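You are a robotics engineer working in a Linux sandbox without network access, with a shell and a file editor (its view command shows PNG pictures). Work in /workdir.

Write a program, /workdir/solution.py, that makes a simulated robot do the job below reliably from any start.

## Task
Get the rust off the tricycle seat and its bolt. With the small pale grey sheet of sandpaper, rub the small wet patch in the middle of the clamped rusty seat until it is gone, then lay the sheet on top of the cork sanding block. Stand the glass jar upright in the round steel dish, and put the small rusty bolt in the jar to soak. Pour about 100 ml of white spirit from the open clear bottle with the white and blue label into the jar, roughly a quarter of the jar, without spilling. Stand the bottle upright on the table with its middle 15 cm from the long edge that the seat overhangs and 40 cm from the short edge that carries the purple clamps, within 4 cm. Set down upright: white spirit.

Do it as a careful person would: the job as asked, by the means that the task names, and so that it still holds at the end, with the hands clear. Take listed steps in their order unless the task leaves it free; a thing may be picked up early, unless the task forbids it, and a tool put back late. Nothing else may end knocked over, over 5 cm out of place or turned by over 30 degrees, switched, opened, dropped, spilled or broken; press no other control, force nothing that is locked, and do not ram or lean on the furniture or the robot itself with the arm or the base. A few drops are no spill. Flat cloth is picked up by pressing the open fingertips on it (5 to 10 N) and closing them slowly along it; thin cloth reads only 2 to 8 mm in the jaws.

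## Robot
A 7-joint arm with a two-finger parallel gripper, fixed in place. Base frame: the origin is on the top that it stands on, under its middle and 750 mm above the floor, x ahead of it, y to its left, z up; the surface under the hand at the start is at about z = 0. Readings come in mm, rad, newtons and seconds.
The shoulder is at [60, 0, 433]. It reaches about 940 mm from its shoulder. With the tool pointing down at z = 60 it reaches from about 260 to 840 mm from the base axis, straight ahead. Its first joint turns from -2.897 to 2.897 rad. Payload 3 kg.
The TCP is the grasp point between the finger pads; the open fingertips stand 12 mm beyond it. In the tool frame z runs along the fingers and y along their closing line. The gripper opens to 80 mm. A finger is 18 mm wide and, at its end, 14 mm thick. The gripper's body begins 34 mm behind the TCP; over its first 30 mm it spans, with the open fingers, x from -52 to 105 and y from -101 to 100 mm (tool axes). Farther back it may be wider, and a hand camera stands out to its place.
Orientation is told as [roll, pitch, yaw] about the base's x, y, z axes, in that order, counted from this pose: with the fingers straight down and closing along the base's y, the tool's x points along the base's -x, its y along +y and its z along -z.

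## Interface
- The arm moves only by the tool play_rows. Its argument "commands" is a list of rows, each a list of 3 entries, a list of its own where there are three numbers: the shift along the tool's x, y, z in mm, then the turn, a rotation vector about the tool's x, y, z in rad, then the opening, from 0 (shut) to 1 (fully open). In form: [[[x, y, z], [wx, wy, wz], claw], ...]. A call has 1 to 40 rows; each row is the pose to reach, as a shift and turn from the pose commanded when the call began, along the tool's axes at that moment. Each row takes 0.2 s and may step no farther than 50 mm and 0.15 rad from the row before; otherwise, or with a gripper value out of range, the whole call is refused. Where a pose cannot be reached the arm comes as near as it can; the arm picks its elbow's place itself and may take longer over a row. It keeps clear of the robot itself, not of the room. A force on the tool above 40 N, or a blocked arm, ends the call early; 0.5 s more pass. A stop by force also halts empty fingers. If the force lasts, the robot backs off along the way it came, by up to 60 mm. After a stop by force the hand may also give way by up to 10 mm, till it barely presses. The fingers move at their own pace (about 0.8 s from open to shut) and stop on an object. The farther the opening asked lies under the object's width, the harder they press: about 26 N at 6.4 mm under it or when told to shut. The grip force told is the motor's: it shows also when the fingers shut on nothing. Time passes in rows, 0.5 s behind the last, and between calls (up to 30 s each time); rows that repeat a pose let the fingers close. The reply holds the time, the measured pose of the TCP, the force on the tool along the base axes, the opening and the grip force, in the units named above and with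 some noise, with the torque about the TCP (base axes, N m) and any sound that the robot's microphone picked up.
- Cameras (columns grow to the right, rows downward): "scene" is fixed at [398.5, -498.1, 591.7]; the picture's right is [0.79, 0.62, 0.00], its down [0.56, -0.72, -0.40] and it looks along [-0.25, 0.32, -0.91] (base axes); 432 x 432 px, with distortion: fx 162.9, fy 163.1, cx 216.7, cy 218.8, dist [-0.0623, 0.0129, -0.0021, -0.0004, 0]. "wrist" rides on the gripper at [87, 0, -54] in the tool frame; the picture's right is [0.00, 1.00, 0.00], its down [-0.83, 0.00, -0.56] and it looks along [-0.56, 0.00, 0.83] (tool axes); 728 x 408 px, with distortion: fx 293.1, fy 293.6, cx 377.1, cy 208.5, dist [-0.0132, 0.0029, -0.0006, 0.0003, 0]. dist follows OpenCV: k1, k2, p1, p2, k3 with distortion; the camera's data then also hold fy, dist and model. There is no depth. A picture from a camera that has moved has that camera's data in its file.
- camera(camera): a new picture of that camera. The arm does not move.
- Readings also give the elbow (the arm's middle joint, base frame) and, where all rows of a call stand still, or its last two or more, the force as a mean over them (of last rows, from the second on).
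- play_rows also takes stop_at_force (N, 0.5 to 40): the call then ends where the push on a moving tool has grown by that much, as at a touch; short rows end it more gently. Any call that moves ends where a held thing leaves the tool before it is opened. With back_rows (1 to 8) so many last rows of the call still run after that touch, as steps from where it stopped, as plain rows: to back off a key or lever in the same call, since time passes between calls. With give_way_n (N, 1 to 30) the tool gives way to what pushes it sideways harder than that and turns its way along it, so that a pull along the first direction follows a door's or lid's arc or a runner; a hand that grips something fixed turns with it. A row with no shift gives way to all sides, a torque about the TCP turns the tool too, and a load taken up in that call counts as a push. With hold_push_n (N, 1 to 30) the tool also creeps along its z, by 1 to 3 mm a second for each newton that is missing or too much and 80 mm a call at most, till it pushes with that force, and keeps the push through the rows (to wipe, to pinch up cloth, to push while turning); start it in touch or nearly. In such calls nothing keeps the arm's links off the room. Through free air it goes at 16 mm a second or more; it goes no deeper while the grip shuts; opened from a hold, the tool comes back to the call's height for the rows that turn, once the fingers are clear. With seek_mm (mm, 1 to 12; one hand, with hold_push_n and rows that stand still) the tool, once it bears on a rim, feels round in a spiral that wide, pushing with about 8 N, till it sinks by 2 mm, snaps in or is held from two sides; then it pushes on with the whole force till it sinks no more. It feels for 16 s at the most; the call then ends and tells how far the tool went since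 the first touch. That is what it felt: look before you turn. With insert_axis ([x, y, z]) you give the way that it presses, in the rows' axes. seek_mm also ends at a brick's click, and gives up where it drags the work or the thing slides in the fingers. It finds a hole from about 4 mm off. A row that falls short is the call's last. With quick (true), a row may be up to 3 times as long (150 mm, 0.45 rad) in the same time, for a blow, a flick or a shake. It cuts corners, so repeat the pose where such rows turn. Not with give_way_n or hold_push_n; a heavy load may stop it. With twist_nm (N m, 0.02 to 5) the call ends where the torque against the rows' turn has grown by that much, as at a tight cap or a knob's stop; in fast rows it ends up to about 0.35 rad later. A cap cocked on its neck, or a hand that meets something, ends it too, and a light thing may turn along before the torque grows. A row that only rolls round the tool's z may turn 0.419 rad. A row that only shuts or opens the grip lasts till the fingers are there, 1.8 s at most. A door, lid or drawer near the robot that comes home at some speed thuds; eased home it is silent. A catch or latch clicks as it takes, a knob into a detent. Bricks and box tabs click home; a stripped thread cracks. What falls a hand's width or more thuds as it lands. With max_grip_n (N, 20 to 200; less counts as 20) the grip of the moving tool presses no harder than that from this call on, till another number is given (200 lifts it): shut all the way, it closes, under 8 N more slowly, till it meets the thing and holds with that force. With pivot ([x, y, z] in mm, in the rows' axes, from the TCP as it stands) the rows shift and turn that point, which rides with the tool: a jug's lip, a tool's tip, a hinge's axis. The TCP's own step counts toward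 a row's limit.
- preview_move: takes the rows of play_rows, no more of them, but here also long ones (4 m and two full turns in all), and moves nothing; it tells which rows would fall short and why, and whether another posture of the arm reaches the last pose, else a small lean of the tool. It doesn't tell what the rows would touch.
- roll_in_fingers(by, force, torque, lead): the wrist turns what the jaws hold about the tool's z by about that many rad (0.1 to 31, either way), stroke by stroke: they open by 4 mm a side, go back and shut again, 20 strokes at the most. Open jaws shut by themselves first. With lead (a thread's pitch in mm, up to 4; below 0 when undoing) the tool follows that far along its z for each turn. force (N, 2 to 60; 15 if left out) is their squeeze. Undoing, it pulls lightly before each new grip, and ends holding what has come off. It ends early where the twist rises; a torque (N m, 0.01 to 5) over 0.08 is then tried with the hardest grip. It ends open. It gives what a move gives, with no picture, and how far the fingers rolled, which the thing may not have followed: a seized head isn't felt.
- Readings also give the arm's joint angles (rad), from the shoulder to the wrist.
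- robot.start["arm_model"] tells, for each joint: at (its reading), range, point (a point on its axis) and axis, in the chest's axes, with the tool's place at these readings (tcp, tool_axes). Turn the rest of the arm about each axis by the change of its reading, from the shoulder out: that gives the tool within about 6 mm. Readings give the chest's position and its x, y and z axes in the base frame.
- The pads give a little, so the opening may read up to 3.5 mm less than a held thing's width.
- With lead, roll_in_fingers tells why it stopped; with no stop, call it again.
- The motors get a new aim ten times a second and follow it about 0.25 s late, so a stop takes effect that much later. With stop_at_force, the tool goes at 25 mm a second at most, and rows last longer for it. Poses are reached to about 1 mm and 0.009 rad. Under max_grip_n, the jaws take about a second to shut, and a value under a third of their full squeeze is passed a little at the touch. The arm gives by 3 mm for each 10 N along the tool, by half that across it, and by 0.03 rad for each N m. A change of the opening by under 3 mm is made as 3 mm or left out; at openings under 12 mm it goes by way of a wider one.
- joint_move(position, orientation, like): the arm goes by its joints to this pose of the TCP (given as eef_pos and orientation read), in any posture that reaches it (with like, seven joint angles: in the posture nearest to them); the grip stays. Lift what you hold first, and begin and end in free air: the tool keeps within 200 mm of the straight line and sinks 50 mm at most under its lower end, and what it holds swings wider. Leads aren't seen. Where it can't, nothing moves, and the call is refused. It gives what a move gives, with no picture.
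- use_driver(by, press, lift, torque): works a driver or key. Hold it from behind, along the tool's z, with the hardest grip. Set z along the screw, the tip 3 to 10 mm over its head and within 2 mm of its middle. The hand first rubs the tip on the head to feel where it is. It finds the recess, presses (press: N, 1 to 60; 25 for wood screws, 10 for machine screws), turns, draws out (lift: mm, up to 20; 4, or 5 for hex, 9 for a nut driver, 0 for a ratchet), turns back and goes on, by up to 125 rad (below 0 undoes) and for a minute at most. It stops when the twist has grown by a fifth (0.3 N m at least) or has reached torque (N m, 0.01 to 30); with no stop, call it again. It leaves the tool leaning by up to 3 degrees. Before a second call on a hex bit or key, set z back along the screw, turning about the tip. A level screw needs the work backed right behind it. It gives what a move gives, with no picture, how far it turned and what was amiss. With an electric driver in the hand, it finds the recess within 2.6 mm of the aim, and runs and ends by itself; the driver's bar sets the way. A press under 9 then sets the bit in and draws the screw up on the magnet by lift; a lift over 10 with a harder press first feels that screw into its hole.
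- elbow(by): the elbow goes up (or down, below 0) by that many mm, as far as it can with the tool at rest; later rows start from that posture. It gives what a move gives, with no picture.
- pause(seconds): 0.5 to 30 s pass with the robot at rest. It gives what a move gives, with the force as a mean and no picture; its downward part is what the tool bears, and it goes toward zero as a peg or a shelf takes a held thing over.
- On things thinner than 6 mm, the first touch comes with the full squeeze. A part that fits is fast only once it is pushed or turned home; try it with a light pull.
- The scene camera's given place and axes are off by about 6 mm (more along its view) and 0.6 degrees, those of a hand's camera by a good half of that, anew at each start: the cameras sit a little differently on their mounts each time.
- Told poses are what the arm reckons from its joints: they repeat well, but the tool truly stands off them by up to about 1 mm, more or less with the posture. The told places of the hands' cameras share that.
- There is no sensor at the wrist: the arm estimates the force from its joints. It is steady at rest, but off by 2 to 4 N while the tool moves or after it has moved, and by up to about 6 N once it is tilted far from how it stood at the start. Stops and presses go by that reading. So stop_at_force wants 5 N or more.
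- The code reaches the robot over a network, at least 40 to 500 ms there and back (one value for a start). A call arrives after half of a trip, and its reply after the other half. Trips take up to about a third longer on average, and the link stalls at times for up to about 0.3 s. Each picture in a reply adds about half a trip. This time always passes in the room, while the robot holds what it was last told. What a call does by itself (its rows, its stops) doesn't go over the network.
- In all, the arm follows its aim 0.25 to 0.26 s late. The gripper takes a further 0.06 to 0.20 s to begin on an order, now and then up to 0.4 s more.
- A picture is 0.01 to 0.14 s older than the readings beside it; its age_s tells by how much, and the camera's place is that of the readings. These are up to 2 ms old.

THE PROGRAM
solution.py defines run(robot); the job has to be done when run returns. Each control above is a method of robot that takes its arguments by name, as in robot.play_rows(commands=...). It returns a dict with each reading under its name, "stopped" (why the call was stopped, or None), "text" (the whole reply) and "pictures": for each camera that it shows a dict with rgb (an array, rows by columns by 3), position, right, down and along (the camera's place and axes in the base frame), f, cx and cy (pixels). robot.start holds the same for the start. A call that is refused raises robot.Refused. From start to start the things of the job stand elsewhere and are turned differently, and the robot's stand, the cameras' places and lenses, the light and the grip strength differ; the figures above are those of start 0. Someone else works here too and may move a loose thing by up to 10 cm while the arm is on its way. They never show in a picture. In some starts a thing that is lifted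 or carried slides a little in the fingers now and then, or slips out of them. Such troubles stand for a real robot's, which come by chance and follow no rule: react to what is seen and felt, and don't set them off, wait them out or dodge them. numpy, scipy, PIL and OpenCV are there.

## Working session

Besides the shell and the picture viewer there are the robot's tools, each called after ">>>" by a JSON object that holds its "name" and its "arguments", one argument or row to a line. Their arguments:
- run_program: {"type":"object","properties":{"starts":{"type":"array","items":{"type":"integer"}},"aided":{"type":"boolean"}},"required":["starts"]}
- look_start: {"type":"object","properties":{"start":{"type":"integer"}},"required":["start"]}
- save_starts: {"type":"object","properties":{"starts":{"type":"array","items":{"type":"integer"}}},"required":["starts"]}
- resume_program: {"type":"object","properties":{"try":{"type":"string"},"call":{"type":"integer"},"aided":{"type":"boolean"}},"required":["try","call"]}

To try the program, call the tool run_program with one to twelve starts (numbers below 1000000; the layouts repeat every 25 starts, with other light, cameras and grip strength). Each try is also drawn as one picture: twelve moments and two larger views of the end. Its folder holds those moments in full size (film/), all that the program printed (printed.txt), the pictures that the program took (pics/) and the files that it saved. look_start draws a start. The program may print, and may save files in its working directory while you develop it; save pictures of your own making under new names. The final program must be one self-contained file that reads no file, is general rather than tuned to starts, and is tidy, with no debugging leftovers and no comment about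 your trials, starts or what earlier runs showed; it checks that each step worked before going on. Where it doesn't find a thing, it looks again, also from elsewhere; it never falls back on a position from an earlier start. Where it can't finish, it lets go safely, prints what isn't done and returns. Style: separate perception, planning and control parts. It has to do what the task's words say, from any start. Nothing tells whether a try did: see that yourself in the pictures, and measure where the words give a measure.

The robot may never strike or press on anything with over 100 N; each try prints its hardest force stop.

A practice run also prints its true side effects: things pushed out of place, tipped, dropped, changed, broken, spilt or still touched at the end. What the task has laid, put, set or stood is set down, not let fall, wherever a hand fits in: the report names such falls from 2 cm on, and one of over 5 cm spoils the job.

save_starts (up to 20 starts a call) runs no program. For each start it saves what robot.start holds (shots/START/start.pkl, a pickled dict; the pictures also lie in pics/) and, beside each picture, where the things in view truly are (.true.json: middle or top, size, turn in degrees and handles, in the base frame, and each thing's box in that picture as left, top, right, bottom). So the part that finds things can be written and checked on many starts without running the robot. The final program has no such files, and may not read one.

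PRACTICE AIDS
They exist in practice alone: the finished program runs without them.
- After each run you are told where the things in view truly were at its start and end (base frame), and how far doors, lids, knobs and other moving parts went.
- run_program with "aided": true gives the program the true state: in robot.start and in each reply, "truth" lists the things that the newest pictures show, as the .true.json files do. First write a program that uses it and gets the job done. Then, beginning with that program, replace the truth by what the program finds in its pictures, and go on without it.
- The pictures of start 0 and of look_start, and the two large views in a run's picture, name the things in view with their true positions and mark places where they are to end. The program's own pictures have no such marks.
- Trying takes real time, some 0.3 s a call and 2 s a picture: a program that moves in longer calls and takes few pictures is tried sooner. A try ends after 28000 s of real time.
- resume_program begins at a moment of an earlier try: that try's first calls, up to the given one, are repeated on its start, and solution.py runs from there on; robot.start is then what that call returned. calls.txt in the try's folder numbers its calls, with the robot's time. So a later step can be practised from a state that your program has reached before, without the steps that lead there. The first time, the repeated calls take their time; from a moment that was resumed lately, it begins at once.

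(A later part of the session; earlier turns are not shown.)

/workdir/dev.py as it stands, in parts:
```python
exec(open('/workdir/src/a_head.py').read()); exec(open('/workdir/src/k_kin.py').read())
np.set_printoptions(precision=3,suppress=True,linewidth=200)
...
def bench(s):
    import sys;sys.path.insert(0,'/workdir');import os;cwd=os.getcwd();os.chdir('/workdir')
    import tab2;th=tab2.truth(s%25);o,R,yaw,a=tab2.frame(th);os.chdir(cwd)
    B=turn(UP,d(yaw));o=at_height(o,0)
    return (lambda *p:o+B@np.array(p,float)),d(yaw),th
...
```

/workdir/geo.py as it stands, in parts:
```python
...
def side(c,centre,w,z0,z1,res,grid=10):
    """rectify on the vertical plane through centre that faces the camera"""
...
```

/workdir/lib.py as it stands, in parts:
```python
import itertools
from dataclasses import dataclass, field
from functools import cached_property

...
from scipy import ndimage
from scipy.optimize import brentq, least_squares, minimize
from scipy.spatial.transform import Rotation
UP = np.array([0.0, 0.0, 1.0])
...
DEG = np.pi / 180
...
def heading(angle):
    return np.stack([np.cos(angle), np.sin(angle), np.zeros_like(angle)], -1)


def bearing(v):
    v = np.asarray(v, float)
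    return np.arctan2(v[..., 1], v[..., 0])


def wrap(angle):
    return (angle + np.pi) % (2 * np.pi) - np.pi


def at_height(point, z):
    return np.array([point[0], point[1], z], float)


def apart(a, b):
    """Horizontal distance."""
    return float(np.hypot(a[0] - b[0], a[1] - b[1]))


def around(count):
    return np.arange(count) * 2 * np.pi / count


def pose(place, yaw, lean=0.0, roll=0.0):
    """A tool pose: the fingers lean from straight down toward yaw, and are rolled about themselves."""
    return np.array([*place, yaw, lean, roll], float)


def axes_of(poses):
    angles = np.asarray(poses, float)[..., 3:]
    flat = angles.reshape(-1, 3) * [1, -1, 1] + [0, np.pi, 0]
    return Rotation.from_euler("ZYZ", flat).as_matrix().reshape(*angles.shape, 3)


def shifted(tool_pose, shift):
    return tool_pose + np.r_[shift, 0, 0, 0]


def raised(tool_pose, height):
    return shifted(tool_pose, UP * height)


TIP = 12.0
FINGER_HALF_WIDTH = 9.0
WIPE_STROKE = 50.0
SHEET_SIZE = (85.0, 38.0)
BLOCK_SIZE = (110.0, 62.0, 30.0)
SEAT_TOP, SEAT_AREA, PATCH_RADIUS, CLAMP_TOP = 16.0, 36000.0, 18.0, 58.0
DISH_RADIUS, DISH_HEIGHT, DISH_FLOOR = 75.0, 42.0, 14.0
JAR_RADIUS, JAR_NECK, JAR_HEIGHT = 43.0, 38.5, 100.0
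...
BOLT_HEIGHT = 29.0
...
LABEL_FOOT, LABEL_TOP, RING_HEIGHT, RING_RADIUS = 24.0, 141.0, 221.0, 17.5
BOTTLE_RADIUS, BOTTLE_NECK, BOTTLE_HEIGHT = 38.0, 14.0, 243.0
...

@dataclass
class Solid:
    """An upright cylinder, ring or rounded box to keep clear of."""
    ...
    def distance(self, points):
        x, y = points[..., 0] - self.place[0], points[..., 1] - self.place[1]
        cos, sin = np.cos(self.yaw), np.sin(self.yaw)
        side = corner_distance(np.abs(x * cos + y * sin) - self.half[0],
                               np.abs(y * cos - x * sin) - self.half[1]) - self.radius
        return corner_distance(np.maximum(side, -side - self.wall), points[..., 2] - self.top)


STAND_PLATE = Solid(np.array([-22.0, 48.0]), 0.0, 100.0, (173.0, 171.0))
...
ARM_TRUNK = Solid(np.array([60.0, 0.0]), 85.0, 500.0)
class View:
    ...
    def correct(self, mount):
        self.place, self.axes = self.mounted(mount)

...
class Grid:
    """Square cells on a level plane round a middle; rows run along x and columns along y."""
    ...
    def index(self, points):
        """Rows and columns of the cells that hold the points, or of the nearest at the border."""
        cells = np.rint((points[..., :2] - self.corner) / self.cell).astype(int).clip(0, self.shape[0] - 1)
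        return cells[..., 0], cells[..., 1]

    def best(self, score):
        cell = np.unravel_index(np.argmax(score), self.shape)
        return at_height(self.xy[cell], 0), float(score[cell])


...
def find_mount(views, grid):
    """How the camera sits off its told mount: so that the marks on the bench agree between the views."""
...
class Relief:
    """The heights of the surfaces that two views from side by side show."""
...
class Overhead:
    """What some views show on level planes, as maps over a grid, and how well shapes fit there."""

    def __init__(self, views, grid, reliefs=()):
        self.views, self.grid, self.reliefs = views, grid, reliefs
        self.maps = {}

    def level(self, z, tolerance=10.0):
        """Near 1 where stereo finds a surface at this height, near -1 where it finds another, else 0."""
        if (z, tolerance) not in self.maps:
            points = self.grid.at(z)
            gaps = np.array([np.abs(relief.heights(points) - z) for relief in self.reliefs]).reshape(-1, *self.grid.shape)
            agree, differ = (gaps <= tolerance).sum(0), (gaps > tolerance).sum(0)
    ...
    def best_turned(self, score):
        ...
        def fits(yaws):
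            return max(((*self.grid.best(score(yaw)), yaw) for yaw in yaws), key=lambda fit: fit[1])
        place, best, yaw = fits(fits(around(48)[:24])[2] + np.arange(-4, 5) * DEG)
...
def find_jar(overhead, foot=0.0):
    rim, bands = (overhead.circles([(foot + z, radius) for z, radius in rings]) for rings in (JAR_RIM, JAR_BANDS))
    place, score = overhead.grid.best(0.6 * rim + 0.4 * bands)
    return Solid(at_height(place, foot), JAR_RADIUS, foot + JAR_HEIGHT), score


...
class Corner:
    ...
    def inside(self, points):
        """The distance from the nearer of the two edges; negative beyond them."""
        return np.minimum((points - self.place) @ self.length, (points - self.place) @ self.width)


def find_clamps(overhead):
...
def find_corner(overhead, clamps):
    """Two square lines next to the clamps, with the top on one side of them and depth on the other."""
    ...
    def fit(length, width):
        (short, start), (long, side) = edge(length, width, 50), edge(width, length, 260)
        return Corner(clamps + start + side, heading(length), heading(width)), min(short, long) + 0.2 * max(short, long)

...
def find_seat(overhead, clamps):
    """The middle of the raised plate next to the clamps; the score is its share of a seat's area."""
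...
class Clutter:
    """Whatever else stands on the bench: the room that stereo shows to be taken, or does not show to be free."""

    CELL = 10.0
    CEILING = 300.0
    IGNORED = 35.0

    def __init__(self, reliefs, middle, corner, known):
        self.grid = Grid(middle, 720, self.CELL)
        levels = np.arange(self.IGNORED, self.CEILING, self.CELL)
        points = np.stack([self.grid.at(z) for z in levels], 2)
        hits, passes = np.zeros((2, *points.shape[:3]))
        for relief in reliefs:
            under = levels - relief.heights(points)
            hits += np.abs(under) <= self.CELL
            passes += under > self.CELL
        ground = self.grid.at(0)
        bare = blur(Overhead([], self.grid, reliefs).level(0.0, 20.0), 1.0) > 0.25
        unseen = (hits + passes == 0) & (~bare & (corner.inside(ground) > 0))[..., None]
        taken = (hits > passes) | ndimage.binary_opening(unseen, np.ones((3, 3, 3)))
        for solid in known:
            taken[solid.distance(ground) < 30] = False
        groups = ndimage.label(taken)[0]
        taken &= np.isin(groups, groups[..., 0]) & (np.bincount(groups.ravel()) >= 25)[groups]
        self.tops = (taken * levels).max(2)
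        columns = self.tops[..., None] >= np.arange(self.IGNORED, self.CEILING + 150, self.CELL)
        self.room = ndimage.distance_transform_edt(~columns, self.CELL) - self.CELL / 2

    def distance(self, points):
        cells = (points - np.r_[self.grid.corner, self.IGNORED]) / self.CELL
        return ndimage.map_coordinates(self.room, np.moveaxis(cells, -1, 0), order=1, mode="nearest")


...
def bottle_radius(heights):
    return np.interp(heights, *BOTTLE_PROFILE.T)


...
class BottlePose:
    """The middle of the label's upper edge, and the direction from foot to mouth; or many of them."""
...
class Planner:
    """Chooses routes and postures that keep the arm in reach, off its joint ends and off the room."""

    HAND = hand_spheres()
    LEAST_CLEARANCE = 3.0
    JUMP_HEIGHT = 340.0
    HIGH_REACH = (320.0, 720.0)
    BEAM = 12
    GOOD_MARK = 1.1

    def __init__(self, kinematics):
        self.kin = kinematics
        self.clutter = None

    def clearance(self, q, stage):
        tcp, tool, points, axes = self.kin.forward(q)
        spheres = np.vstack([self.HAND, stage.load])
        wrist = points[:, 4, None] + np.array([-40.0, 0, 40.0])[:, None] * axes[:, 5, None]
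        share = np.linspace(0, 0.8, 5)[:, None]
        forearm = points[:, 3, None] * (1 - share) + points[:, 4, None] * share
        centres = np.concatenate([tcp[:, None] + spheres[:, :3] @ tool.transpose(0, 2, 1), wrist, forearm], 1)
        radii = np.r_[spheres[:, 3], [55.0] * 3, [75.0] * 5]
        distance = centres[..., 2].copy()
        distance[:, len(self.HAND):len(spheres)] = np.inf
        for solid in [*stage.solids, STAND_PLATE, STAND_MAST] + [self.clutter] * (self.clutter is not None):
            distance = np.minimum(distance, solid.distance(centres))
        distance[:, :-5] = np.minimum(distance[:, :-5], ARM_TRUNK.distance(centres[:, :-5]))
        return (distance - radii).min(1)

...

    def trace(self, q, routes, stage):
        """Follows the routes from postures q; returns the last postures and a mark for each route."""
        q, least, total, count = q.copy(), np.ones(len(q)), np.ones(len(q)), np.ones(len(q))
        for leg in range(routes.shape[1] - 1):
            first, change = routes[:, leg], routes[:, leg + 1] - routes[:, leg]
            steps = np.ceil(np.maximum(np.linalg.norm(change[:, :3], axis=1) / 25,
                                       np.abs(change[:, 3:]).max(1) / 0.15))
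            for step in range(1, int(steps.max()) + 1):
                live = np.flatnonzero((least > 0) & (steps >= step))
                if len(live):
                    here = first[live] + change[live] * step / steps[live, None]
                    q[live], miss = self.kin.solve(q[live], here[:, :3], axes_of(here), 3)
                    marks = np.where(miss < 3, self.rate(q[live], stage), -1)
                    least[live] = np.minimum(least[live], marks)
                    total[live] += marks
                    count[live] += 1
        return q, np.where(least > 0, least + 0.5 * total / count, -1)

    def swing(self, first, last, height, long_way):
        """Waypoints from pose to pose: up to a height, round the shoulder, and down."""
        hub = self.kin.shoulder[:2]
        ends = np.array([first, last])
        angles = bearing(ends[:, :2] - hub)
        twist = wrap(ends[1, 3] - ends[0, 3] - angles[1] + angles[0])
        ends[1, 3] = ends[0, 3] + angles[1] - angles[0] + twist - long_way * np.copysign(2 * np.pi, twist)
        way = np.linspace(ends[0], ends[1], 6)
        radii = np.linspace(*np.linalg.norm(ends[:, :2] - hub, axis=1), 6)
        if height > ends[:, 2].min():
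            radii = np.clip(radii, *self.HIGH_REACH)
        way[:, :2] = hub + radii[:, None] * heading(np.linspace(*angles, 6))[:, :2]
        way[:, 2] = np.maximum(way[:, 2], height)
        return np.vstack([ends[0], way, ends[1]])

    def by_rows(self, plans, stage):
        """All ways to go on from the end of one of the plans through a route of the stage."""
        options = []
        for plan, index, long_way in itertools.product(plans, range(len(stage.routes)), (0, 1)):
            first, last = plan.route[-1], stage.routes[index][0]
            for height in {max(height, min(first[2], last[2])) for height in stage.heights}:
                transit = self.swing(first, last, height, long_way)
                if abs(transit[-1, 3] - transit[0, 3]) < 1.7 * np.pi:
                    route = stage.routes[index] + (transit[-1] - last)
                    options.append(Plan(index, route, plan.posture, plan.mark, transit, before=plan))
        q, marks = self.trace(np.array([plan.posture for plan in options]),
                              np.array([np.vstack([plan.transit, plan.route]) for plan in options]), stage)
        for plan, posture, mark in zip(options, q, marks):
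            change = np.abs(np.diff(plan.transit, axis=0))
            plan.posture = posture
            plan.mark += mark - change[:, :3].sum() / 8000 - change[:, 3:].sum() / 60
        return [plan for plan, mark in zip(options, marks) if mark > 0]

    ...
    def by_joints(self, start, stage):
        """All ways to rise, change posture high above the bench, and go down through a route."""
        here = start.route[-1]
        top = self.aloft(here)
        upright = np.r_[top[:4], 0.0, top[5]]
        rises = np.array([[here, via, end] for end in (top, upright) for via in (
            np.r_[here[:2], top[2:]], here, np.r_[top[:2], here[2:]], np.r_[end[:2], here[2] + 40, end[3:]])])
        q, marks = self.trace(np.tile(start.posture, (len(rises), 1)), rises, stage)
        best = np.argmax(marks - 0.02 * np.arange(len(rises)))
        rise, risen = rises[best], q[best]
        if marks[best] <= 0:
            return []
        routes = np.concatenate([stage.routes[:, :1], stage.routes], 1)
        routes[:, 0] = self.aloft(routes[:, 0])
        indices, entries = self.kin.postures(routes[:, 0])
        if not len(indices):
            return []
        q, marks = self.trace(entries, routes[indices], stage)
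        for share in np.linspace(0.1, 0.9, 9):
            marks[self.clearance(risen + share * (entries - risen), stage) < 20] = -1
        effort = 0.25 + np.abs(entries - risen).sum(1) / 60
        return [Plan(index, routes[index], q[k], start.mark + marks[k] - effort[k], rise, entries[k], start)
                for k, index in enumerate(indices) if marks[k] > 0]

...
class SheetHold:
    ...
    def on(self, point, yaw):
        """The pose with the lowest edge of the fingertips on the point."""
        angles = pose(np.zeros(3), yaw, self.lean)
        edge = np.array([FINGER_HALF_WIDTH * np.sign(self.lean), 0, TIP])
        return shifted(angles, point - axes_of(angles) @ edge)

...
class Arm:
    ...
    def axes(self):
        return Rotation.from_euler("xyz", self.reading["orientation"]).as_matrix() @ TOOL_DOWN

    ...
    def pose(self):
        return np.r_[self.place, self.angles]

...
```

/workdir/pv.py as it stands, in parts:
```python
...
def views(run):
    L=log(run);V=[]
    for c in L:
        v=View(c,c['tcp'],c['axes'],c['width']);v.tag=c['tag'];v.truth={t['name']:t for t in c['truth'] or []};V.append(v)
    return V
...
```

```bash
cd /workdir && export OMP_NUM_THREADS=1 OPENBLAS_NUM_THREADS=1 && mkdir -p old && cp -r src old/src1 && cp lib.py old/lib1.py && python - <<'E'
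def edit(p,*pairs):
    s=open(p).read()
    for a,b in pairs:
        assert a in s,(p,a)
        s=s.replace(a,b)
    open(p,'w').write(s)
edit('src/a_head.py',("dataclass, field","dataclass, field, replace"),("brentq, least_squares, minimize","brentq, least_squares"),("import itertools\n","import itertools\nimport warnings\n"))
s=open('src/p_plan.py').read()
s='''def finger_spheres(opening):
    """The two fingers, as (x, y, z, radius) in tool axes."""
    return np.array([(0, side * (opening / 2 + y), z, radius) for side in (-1, 1)
                     for y, z, radius in ((7, 3, 10), (11, -13, 11), (20, -26, 11))], float)


@dataclass
class Stage:
    """Alternative routes for one piece of work, with what is carried and what is in the way."""
    routes: np.ndarray
    solids: list
    costs: np.ndarray = 0.0
    load: np.ndarray = field(default_factory=lambda: finger_spheres(FULL_OPENING))
    heights: tuple = (0.0, 200.0, 350.0)
    margin: float = 25.0
    may_jump: bool = True
    touched: list = field(default_factory=list)
    release: int = -1
    load_after: np.ndarray = None

    @property
    def on_the_way(self):
        """Things that a route may touch are kept clear of on the way to it."""
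        return replace(self, solids=self.solids + self.touched)


'''+s[s.index('@dataclass\nclass Plan'):]
open('src/p_plan.py','w').write(s)
edit('src/p_plan.py',
("        self.clutter = None\n",""),
(" + [self.clutter] * (self.clutter is not None)",""),
("JUMP_HEIGHT = 340.0","JUMP_HEIGHT = 360.0"),
('''    def trace(self, q, routes, stage):
        """Follows the routes from postures q; returns the last postures and a mark for each route."""
        q, least, total, count = q.copy(), np.ones(len(q)), np.ones(len(q)), np.ones(len(q))
''','''    def trace(self, q, routes, stage, usable=True):
        """Follows the routes from postures q; returns the last postures and a mark for each route."""
        q, least, total, count = q.copy(), np.ones(len(q)) * usable, np.ones(len(q)), np.ones(len(q))
'''),
('''    def swing(self''','''    def work_through(self, q, transits, routes, stage):
        """Traces the transits and then the routes, with the load left behind where it is released."""
        parts = [(transits, stage.on_the_way), (routes, stage)]
        if stage.load_after is not None:
            parts[1:] = [(routes[:, :stage.release + 1], stage),
                         (routes[:, stage.release:], replace(stage, load=stage.load_after))]
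        marks = np.full(len(q), np.inf)
        for waypoints, part in parts:
            q, new_marks = self.trace(q, waypoints, part, marks > 0)
            marks = np.minimum(marks, new_marks)
        return q, marks

    def swing(self'''),
('''        q, marks = self.trace(np.array([plan.posture for plan in options]),
                              np.array([np.vstack([plan.transit, plan.route]) for plan in options]), stage)
''','''        q, marks = self.work_through(*map(np.array, zip(*[(plan.posture, plan.transit, plan.route)
                                                          for plan in options])), stage)
'''),
("(len(rises), 1)), rises, stage)","(len(rises), 1)), rises, stage.on_the_way)"),
("self.trace(entries, routes[indices], stage)","self.work_through(entries, routes[indices, :2], stage.routes[indices], stage)"),
("(entries - risen), stage) < 20","(entries - risen), stage.on_the_way) < 20"),
)
edit('src/b_things.py',("TIP = 12.0\nFINGER_HALF_WIDTH = 9.0\nWIPE_STROKE = 50.0\n","GOAL_FROM_LONG_EDGE, GOAL_FROM_SHORT_EDGE, GOAL_TOLERANCE = 150.0, 400.0, 30.0\nPOUR_VOLUME = 100.0\n\nTIP, FINGER_HALF_WIDTH, FULL_OPENING = 12.0, 9.0, 80.0\n"))
edit('src/d_find.py',
("def __init__(self, views, grid, reliefs=()):\n        self.views, self.grid, self.reliefs = views, grid, reliefs\n        self.maps = {}\n",
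 "def __init__(self, views, grid, reliefs=()):\n        self.views, self.grid, self.reliefs = views, grid, reliefs\n        self.allowed = np.ones(grid.shape, bool)\n        self.maps = {}\n\n    def best(self, score):\n        \"\"\"The allowed place with the highest score, and that score.\"\"\"\n        return self.grid.best(np.where(self.allowed, score, -1))\n"),
("*self.grid.best(score(yaw))","*self.best(score(yaw))"),("overhead.grid.best(","overhead.best("))
edit('src/e_room.py',("    CEILING = 300.0\n    IGNORED = 35.0\n","    IGNORED = 35.0\n    top = 300.0\n"),("self.CEILING","self.top"))
E
cat > src/g_scene.py <<'E'
class Scene:
    """What is known of the bench: it is built from survey views and kept up to date from near views."""

    FINDERS = {"dish": (find_dish, 0.52), "bottle": (find_bottle, 0.42), "jar": (find_jar, 0.39),
               "block": (find_block, 0.72), "sheet": (find_sheet, 0.62), "bolt": (find_bolt, 0.44)}
    NEAR = 170.0

    def __init__(self):
        self.mount = np.zeros(6)
        self.views, self.pairs, self.reliefs = [], [], []
        self.things, self.unsure = {}, set()
        self.middle = self.clamps = self.corner = self.seat = self.clutter = None

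    def add(self, views):
        """Takes in survey views; each makes a stereo pair with the next."""
        self.views += views
        self.pairs += zip(views, views[1:])

    def sketch(self, start):
        """Sets the middle of the area that the clamps and the large things take."""
        overhead = Overhead(self.views, Grid(start, 680, 4.0))
        clamps, score = find_clamps(overhead)
        places = [clamps if score > 0.4 else start, start]
        for name in ("dish", "bottle"):
            finder, enough = self.FINDERS[name]
            thing, score = finder(overhead)
            places += [thing.place] * (score > 0.8 * enough)
        self.middle = at_height((np.min(places, 0) + np.max(places, 0)) / 2, 0)

    def build(self):
        """Makes out everything anew from all survey views; tells whether the corner and the seat are found."""
        self.mount = find_mount(self.views, Grid(self.middle, 350, 1.5))
        for view in self.views:
            view.correct(self.mount)
        self.reliefs = [Relief(*pair) for pair in self.pairs]
        self.clamps, clamps_score = find_clamps(Overhead(self.views, Grid(self.middle, 600, 5.0)))
        overhead = Overhead(self.views, Grid(self.clamps, 520, 3.0), self.reliefs)
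        self.corner, corner_score = find_corner(overhead, self.clamps)
        seat, seat_score = find_seat(overhead, self.clamps)
        self.seat = Solid(seat, 85.0, SEAT_TOP)
        self.things, self.unsure, self.clutter = {}, set(), None
        overhead = Overhead(self.views, Grid(self.middle, 500, 2.5), self.reliefs)
        for name, (finder, enough) in self.FINDERS.items():
            if name == "sheet":
                self.clutter = Clutter(self.reliefs, self.middle, self.corner, [STAND_PLATE, *self.things.values()])
            overhead.allowed = self.room_for(name, overhead.grid.at(0))
            self.things[name], score = finder(overhead)
            if score < enough:
                self.unsure.add(name)
        return clamps_score > 0.4 and corner_score > 0.2 and 0.8 < seat_score < 1.6

    def obstacles(self, *but):
        fixed = [solid for solid in (self.seat, self.clutter) if solid is not None]
        return fixed + [thing for name, thing in self.things.items() if name not in but]

    def room_for(self, name, points):
        """Where on the bench the middle of a thing can lie."""
        room = (self.corner.inside(points) > 5) & (STAND_PLATE.distance(points) > 0) & (self.seat.distance(points) > 0)
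        if self.clutter is not None:
            room &= self.clutter.distance(points + UP * Clutter.IGNORED) > -1
        for other, thing in self.things.items():
            if other != name and other not in self.unsure and {name, other} != {"jar", "dish"}:
                room &= replace(thing, wall=np.inf).distance(points) > 0
        return room

    def supports(self, name):
        """The heights on which a thing may rest, each with what it then rests on."""
        rests = {"jar": [(DISH_FLOOR, self.things["dish"])],
                 "sheet": [(BLOCK_SIZE[2], self.things["block"]), (SEAT_TOP, self.seat)]}
        return [(0.0, None)] + rests.get(name, [])

    def look_for(self, name, view, near):
        """Finds a thing in a near view, round a place, and keeps it; returns None if it is not there."""
        finder, enough = self.FINDERS[name]
        overhead = Overhead([view], Grid(near, self.NEAR, 1.25))
        ground, fits = overhead.grid.at(0), []
        for foot, support in self.supports(name):
            if support is None:
                overhead.allowed = self.room_for(name, ground)
                if name == "jar":
                    overhead.allowed &= np.linalg.norm(ground - self.things["dish"].place, axis=2) > DISH_RADIUS
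                fits.append(finder(overhead))
            else:
                overhead.allowed = replace(support, wall=np.inf).distance(ground) < 0
                fits += [finder(overhead, foot)] if overhead.allowed.any() else []
        thing, score = max(fits, key=lambda fit: fit[1])
        if score < enough:
            return None
        self.things[name] = thing
        self.unsure.discard(name)
        return thing

    def places_to_search(self, name):
        """Where a thing was last seen, and then places all over the open bench, the nearest first."""
        last = self.things[name].place
        spots = Grid(self.middle, 400, 200).at(0).reshape(-1, 3)
        spots = spots[(self.corner.inside(spots) > -20) & (self.clutter.distance(spots + UP * Clutter.IGNORED) > -1)
                      & (STAND_PLATE.distance(spots * [1, 1, 0]) > -50)]
        return [last, last, *sorted(spots, key=lambda spot: apart(spot, last))]

    def free_spot(self, near, radius, within, *but):
        """A place close to another where a round thing has room on the bench."""
        spots = Grid(near, within, within / 5).at(0).reshape(-1, 3)
        spots = spots[np.linalg.norm(spots[:, :2] - near[:2], axis=1) <= within + 1e-6]
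        solids = [replace(thing, wall=np.inf) for name, thing in self.things.items() if name not in but]
        gaps = [solid.distance(spots) for solid in solids + [self.seat, STAND_PLATE]]
        gaps += [self.clutter.distance(spots + UP * Clutter.IGNORED), self.corner.inside(spots)]
        room = np.minimum(np.min(gaps, 0), radius + 20)
        return spots[np.argmax(room - 0.1 * np.linalg.norm(spots[:, :2] - near[:2], axis=1))]

    @property
    def bottle_goal(self):
        return self.corner.spot(GOAL_FROM_LONG_EDGE, GOAL_FROM_SHORT_EDGE)
E
cat > src/q_routes.py <<'E'
CAMERA_PLACE, CAMERA_PITCH = np.array([87.0, 0.0, -54.0]), 34.2 * DEG


def outward(place):
    return float(bearing(place[:2] - ARM_TRUNK.place))


def within_reach(place, nearest=350.0, farthest=680.0):
    radius = np.clip(apart(place, ARM_TRUNK.place), nearest, farthest)
    return at_height(ARM_TRUNK.place, place[2]) + heading(outward(place)) * radius


def panorama(place):
    """Ways to turn the upright hand about itself, high over a place."""
    place = within_reach(at_height(place, 420))
    arcs = [np.array([pose(place, outward(place) + turn * DEG) for turn in range(first, last + 1, 40)])
            for first, last in ((-100, 180), (-80, 160), (-40, 120))]
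    return [[Stage(np.array([arc, arc[::-1]]), [], np.full(2, 0.5 * k), heights=(0,))] for k, arc in enumerate(arcs)]


def stereo_look(target, yaw, heights, solids):
    """Ways to two poses side by side that look at a target from above, about along a yaw."""
    routes, costs = [], []
    for (rank, height), turn in itertools.product(enumerate(heights), np.array([0, -30, 30]) * DEG):
        place = within_reach(at_height(target - heading(yaw + turn) * height / 2, height))
        middle = pose(place, bearing(target - place))
        step = axes_of(middle)[:, 1] * height * 0.075
        routes.append([shifted(middle, -step), shifted(middle, step)])
        costs.append(0.3 * rank + abs(turn))
    return [[Stage(np.array(routes), solids, np.array(costs), heights=(0, 400))]]


def near_look(target, distance, elevations, solids, load, used=()):
    """Ways to a pose with the target in the middle of the picture, best from a new side with nothing in between."""
    ways = []
    for rank, elevation in enumerate(np.array(elevations) * DEG):
        routes, costs = [], []
        for yaw in around(12):
            sight = distance * (UP * np.sin(elevation) - heading(yaw) * np.cos(elevation))
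            angles = pose(np.zeros(3), yaw, np.pi / 2 - elevation - CAMERA_PITCH)
            routes.append([shifted(angles, target + sight - axes_of(angles) @ CAMERA_PLACE)])
            line = target + np.linspace(0.15, 1, 12)[:, None] * sight
            gap = min(solid.distance(line).min() for solid in [*solids, STAND_PLATE] if solid.distance(target) > 1)
            costs.append(0.3 * rank + np.clip(1 - gap / 35, 0, 1.5) + sum(abs(wrap(yaw - old)) < 1 for old in used))
        ways.append([Stage(np.array(routes), solids, np.array(costs), load)])
    return ways


class Hold:
    """A way to hold a thing. Its routes go by a pose with a good view and a near one to that of the grasp."""

    NAME, OPENING, RELEASE_OPENING, WIDTHS = None, FULL_OPENING, FULL_OPENING, (0.0, 0.0)
    RISE, LIFT, LOWERING = 25.0, 50.0, 30.0
    CARRY = dict(margin=15)
    PACE = {}

    def __init__(self, lean=0.0):
        self.lean = lean

    @property
    def cost(self):
        return abs(self.lean)

    @property
    def spheres(self):
        return finger_spheres(self.WIDTHS[1])

    def at(self, foot, yaw):
        """The tool's pose while the thing rests on the point foot."""
        raise NotImplementedError

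    def with_point_on(self, point, spot, yaw):
        angles = pose(np.zeros(3), yaw, self.lean)
        return shifted(angles, spot - axes_of(angles) @ point)

    def yaws(self, thing):
        return around(12)

    def way_in(self, grasp):
        near = raised(grasp, self.RISE)
        return [shifted(near, -75 * axes_of(grasp)[:, 2]), near]

    def way_down(self, down):
        return self.way_in(raised(down, self.LOWERING - self.RISE))

    def take(self, thing, solids):
        grasps = [self.at(thing.place, yaw) for yaw in self.yaws(thing)]
        routes = [[*self.way_in(grasp), grasp, raised(grasp, self.LIFT)] for grasp in grasps]
        return Stage(np.array(routes), solids, self.cost, finger_spheres(self.OPENING), margin=15, touched=[thing])

    def put(self, foot, solids, yaws=around(24), costs=0.0, touched=()):
        downs = [self.at(foot, yaw) for yaw in yaws]
        routes = [[*self.way_down(down), down, *self.way_in(down)[::-1]] for down in downs]
        return Stage(np.array(routes), solids, costs, self.spheres, touched=list(touched), release=2,
                     load_after=finger_spheres(self.RELEASE_OPENING), **self.CARRY)


class SheetHold(Hold):
    """The sheet pinched into a fold; the fingers lean about their closing line, askew to the sheet's length."""

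    NAME, WIDTHS = "sheet", (1.0, 9.0)
    LIFT, LOWERING, STROKE = 60.0, 35.0, 54.0

    def __init__(self, lean=0.0, skew=0.0):
        super().__init__(lean)
        self.skew = skew
        self.OPENING = self.RELEASE_OPENING = 50.0 if abs(skew) < 20 * DEG else 36.0

    @classmethod
    def all(cls):
        holds = [cls(lean * DEG, skew * DEG) for lean in (0, 20, -20, 40, -40) for skew in (0, -25, 25, -45, 45)]
        return sorted(holds, key=lambda hold: hold.cost)

    @property
    def cost(self):
        return abs(self.lean) + 1.5 * abs(self.skew)

    def at(self, foot, yaw):
        return self.with_point_on(np.array([FINGER_HALF_WIDTH * np.sign(self.lean), 0, TIP]), foot, yaw)

    def yaws(self, thing):
        return thing.yaw + self.skew + np.array([-1, 1]) * np.pi / 2

    def wipe(self, patch, solids):
        """Down on the patch, and from there along the fold to either side."""
        routes = []
        for yaw in outward(patch) + around(12):
            touch, stroke = self.at(patch, yaw), heading(yaw) * self.STROKE
            routes.append([raised(touch, 60), touch, shifted(touch, stroke), shifted(touch, -stroke),
                           raised(shifted(touch, -stroke), 60)])
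        return Stage(np.array(routes), solids, load=self.spheres, margin=10)

    def lay(self, block, solids):
        turns = np.array([0, -20, 20, -40, 40]) * DEG
        return self.put(at_height(block.place, block.top), solids, (self.yaws(block) + turns[:, None]).ravel(),
                        2 * np.repeat(np.abs(turns), 2), [block])


class JarHold(Hold):
    """The jar held by the wall of its neck, to one side of the fingers."""

    NAME, OPENING, RELEASE_OPENING, WIDTHS = "jar", 36.0, 30.0, (2.0, 12.0)
    RISE, LIFT, LOWERING = 30.0, 25.0, DISH_HEIGHT + 8
    CARRY = dict(heights=(0, 220, 360), margin=8, may_jump=False)
    PACE = dict(step=25, turn=0.1)
    GRIP_RADIUS, GRIP_HEIGHT = 36.5, 96.0

    def __init__(self, lean, side):
        super().__init__(lean)
        self.side = side

    @classmethod
    def all(cls):
        return [cls(lean * DEG, side) for lean in (0, -25, 25, -40, 40) for side in (1, -1)]

    @property
    def spheres(self):
        tool = self.at(np.zeros(3), 0.0)
        ring = np.vstack([heading(around(16)) * JAR_RADIUS + UP * z for z in (0, 35, 70)])
        return np.c_[(ring - tool[:3]) @ axes_of(tool), np.zeros(len(ring))]

    def at(self, foot, yaw):
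        wall = foot + heading(yaw + self.side * np.pi / 2) * self.GRIP_RADIUS
        return pose(wall + UP * self.GRIP_HEIGHT, yaw, self.lean)

    def way_down(self, down):
        return [raised(down, self.LOWERING + 20), raised(down, self.LOWERING)]

    def stand(self, dish, solids):
        """Into the dish, off its middle only to get away from the robot's own stand."""
        spots = [dish.place + heading(angle) * radius for radius in (0, 6, 12, 16) for angle in around(12)]
        spot = max(spots, key=lambda spot: min(STAND_PLATE.distance(spot), JAR_RADIUS + 20)
                   + 0.3 * min(apart(spot, ARM_TRUNK.place), 260) - 0.2 * apart(spot, dish.place))
        return self.put(at_height(spot, DISH_FLOOR), solids + [dish])


class BoltHold(Hold):
    """The standing bolt held by the top of its shank."""

    NAME, OPENING, RELEASE_OPENING, WIDTHS = "bolt", 30.0, 14.0, (2.0, 12.0)

    @classmethod
    def all(cls):
        return [cls(lean * DEG) for lean in (0, -15, 15, -28, 28, 42, 55)]

    def at(self, foot, yaw):
        return self.with_point_on(np.array([4.0 * np.sign(self.lean), 0, TIP - 6]), foot + UP * BOLT_HEIGHT, yaw)

    def drop(self, jar, solids):
        """As deep into the jar as the gripper's body allows."""
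        palm = 34 * np.cos(self.lean) - 24 * np.sin(abs(self.lean))
        foot = at_height(jar.place, jar.top - min(palm - 4, 25) - self.at(np.zeros(3), 0.0)[2])
        routes = [[*self.way_in(raised(down, 45)), down, raised(down, 45), raised(down, 120)]
                  for down in (self.at(foot, yaw) for yaw in around(12))]
        return Stage(np.array(routes), solids, 2 * self.cost, self.spheres, margin=15, touched=[jar])


class BottleHold(Hold):
    """The bottle in a level grip round its body, with the camera on top."""

    NAME, WIDTHS = "bottle", (55.0, 78.0)
    LIFT, LOWERING = 15.0, 30.0
    CARRY = dict(heights=(130, 170, 230), margin=15, may_jump=False)
    PACE = dict(step=20, turn=0.06)
    APPROACH = 70.0

    def __init__(self, height=100.0):
        super().__init__()
        self.height = height
        self.bottle = BottlePose(np.array([LABEL_TOP - height, 0, 6.0]), np.array([1.0, 0, 0]))

    @classmethod
    def all(cls):
        return [cls(100.0), cls(120.0)]

    @property
    def cost(self):
        return (self.height - 100) / 40

    @property
    def spheres(self):
        heights = np.arange(30.0, BOTTLE_HEIGHT, 20.0)
        body = np.c_[self.bottle.at(heights[:, None]), bottle_radius(heights)]
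        foot = self.bottle.wall(np.zeros(12), np.full(12, BOTTLE_RADIUS), around(12), UP)
        return np.vstack([body, np.c_[foot, np.zeros(12)], super().spheres])

    def at(self, foot, yaw):
        angles = pose(np.zeros(3), yaw, np.pi / 2 + np.arcsin(self.bottle.axis[2]), np.pi)
        return shifted(angles, foot - axes_of(angles) @ self.bottle.at(0))

    def yaws(self, thing):
        return around(24)

    def way_in(self, grasp):
        near = shifted(grasp, -heading(grasp[3]) * self.APPROACH)
        return [at_height_of(near, 225), near]

    def way_down(self, down):
        return [raised(down, self.LOWERING + 5), raised(down, self.LOWERING)]

    def pour(self, jar, solids):
        paths = [PourPath(self, jar, yaw, side, solids) for yaw in around(36) for side in (1, -1)]
        tipping = np.array([path.at(PourPath.TILTS[::3]) for path in paths])
        costs = [(path.heights[-3] - jar.top - 20) / 50 for path in paths]
        routes = np.concatenate([tipping, tipping[:, -2::-1]], 1)
        return Stage(routes, solids + [jar], costs, self.spheres, (0, 230), 10, False)


def at_height_of(tool_pose, z):
    return raised(tool_pose, z - tool_pose[2])


class PourPath:
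    """Poses that tip the bottle to one side with its lip over the jar, as low as there is room for."""

    TILTS = np.arange(0, 106, 5) * DEG
    LIP_SHORT_OF_MIDDLE = 7.0
    GAP = 13.0

    def __init__(self, hold, jar, yaw, side, solids):
        self.yaw, self.side = yaw, side
        self.lip = hold.bottle.at(BOTTLE_HEIGHT) + [0, side * BOTTLE_NECK, 0]
        self.aim = at_height(jar.place, 0) - heading(yaw - side * np.pi / 2) * self.LIP_SHORT_OF_MIDDLE
        spheres = np.vstack([Planner.HAND, hold.spheres])
        radii = spheres[:, 3]
        self.heights = np.zeros(len(self.TILTS))
        poses = self.at(self.TILTS)
        centres = poses[:, None, :3] + spheres[:, :3] @ axes_of(poses).transpose(0, 2, 1)
        needed = radii - centres[..., 2]
        for solid in [solid for solid in solids if solid.top <= jar.top] + [jar, STAND_PLATE]:
            beside = np.maximum(solid.distance(centres * [1, 1, 0]) - self.GAP, 0)
            over = solid.top + np.sqrt(np.maximum(radii ** 2 - beside ** 2, 0)) - centres[..., 2]
            needed = np.where(beside <= radii, np.maximum(needed, over), needed)
        lowest = np.maximum.accumulate(needed.max(1)[::-1])[::-1] + self.GAP
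        self.heights = np.maximum(lowest, np.interp(self.TILTS, [10 * DEG, 40 * DEG], [lowest[0], 0]))

    def at(self, tilts):
        tilts = np.atleast_1d(tilts)
        poses = np.array([pose(self.aim + UP * np.interp(tilt, self.TILTS, self.heights),
                               self.yaw, np.pi / 2, np.pi + self.side * tilt) for tilt in tilts])
        poses[:, :3] -= axes_of(poses) @ self.lip
        return poses

    def between(self, first, last):
        return self.at(np.linspace(first, last, int(abs(last - first) / (5 * DEG)) + 2))
E
python build.py && python -c "import lib"
```

```text
(no output)
```

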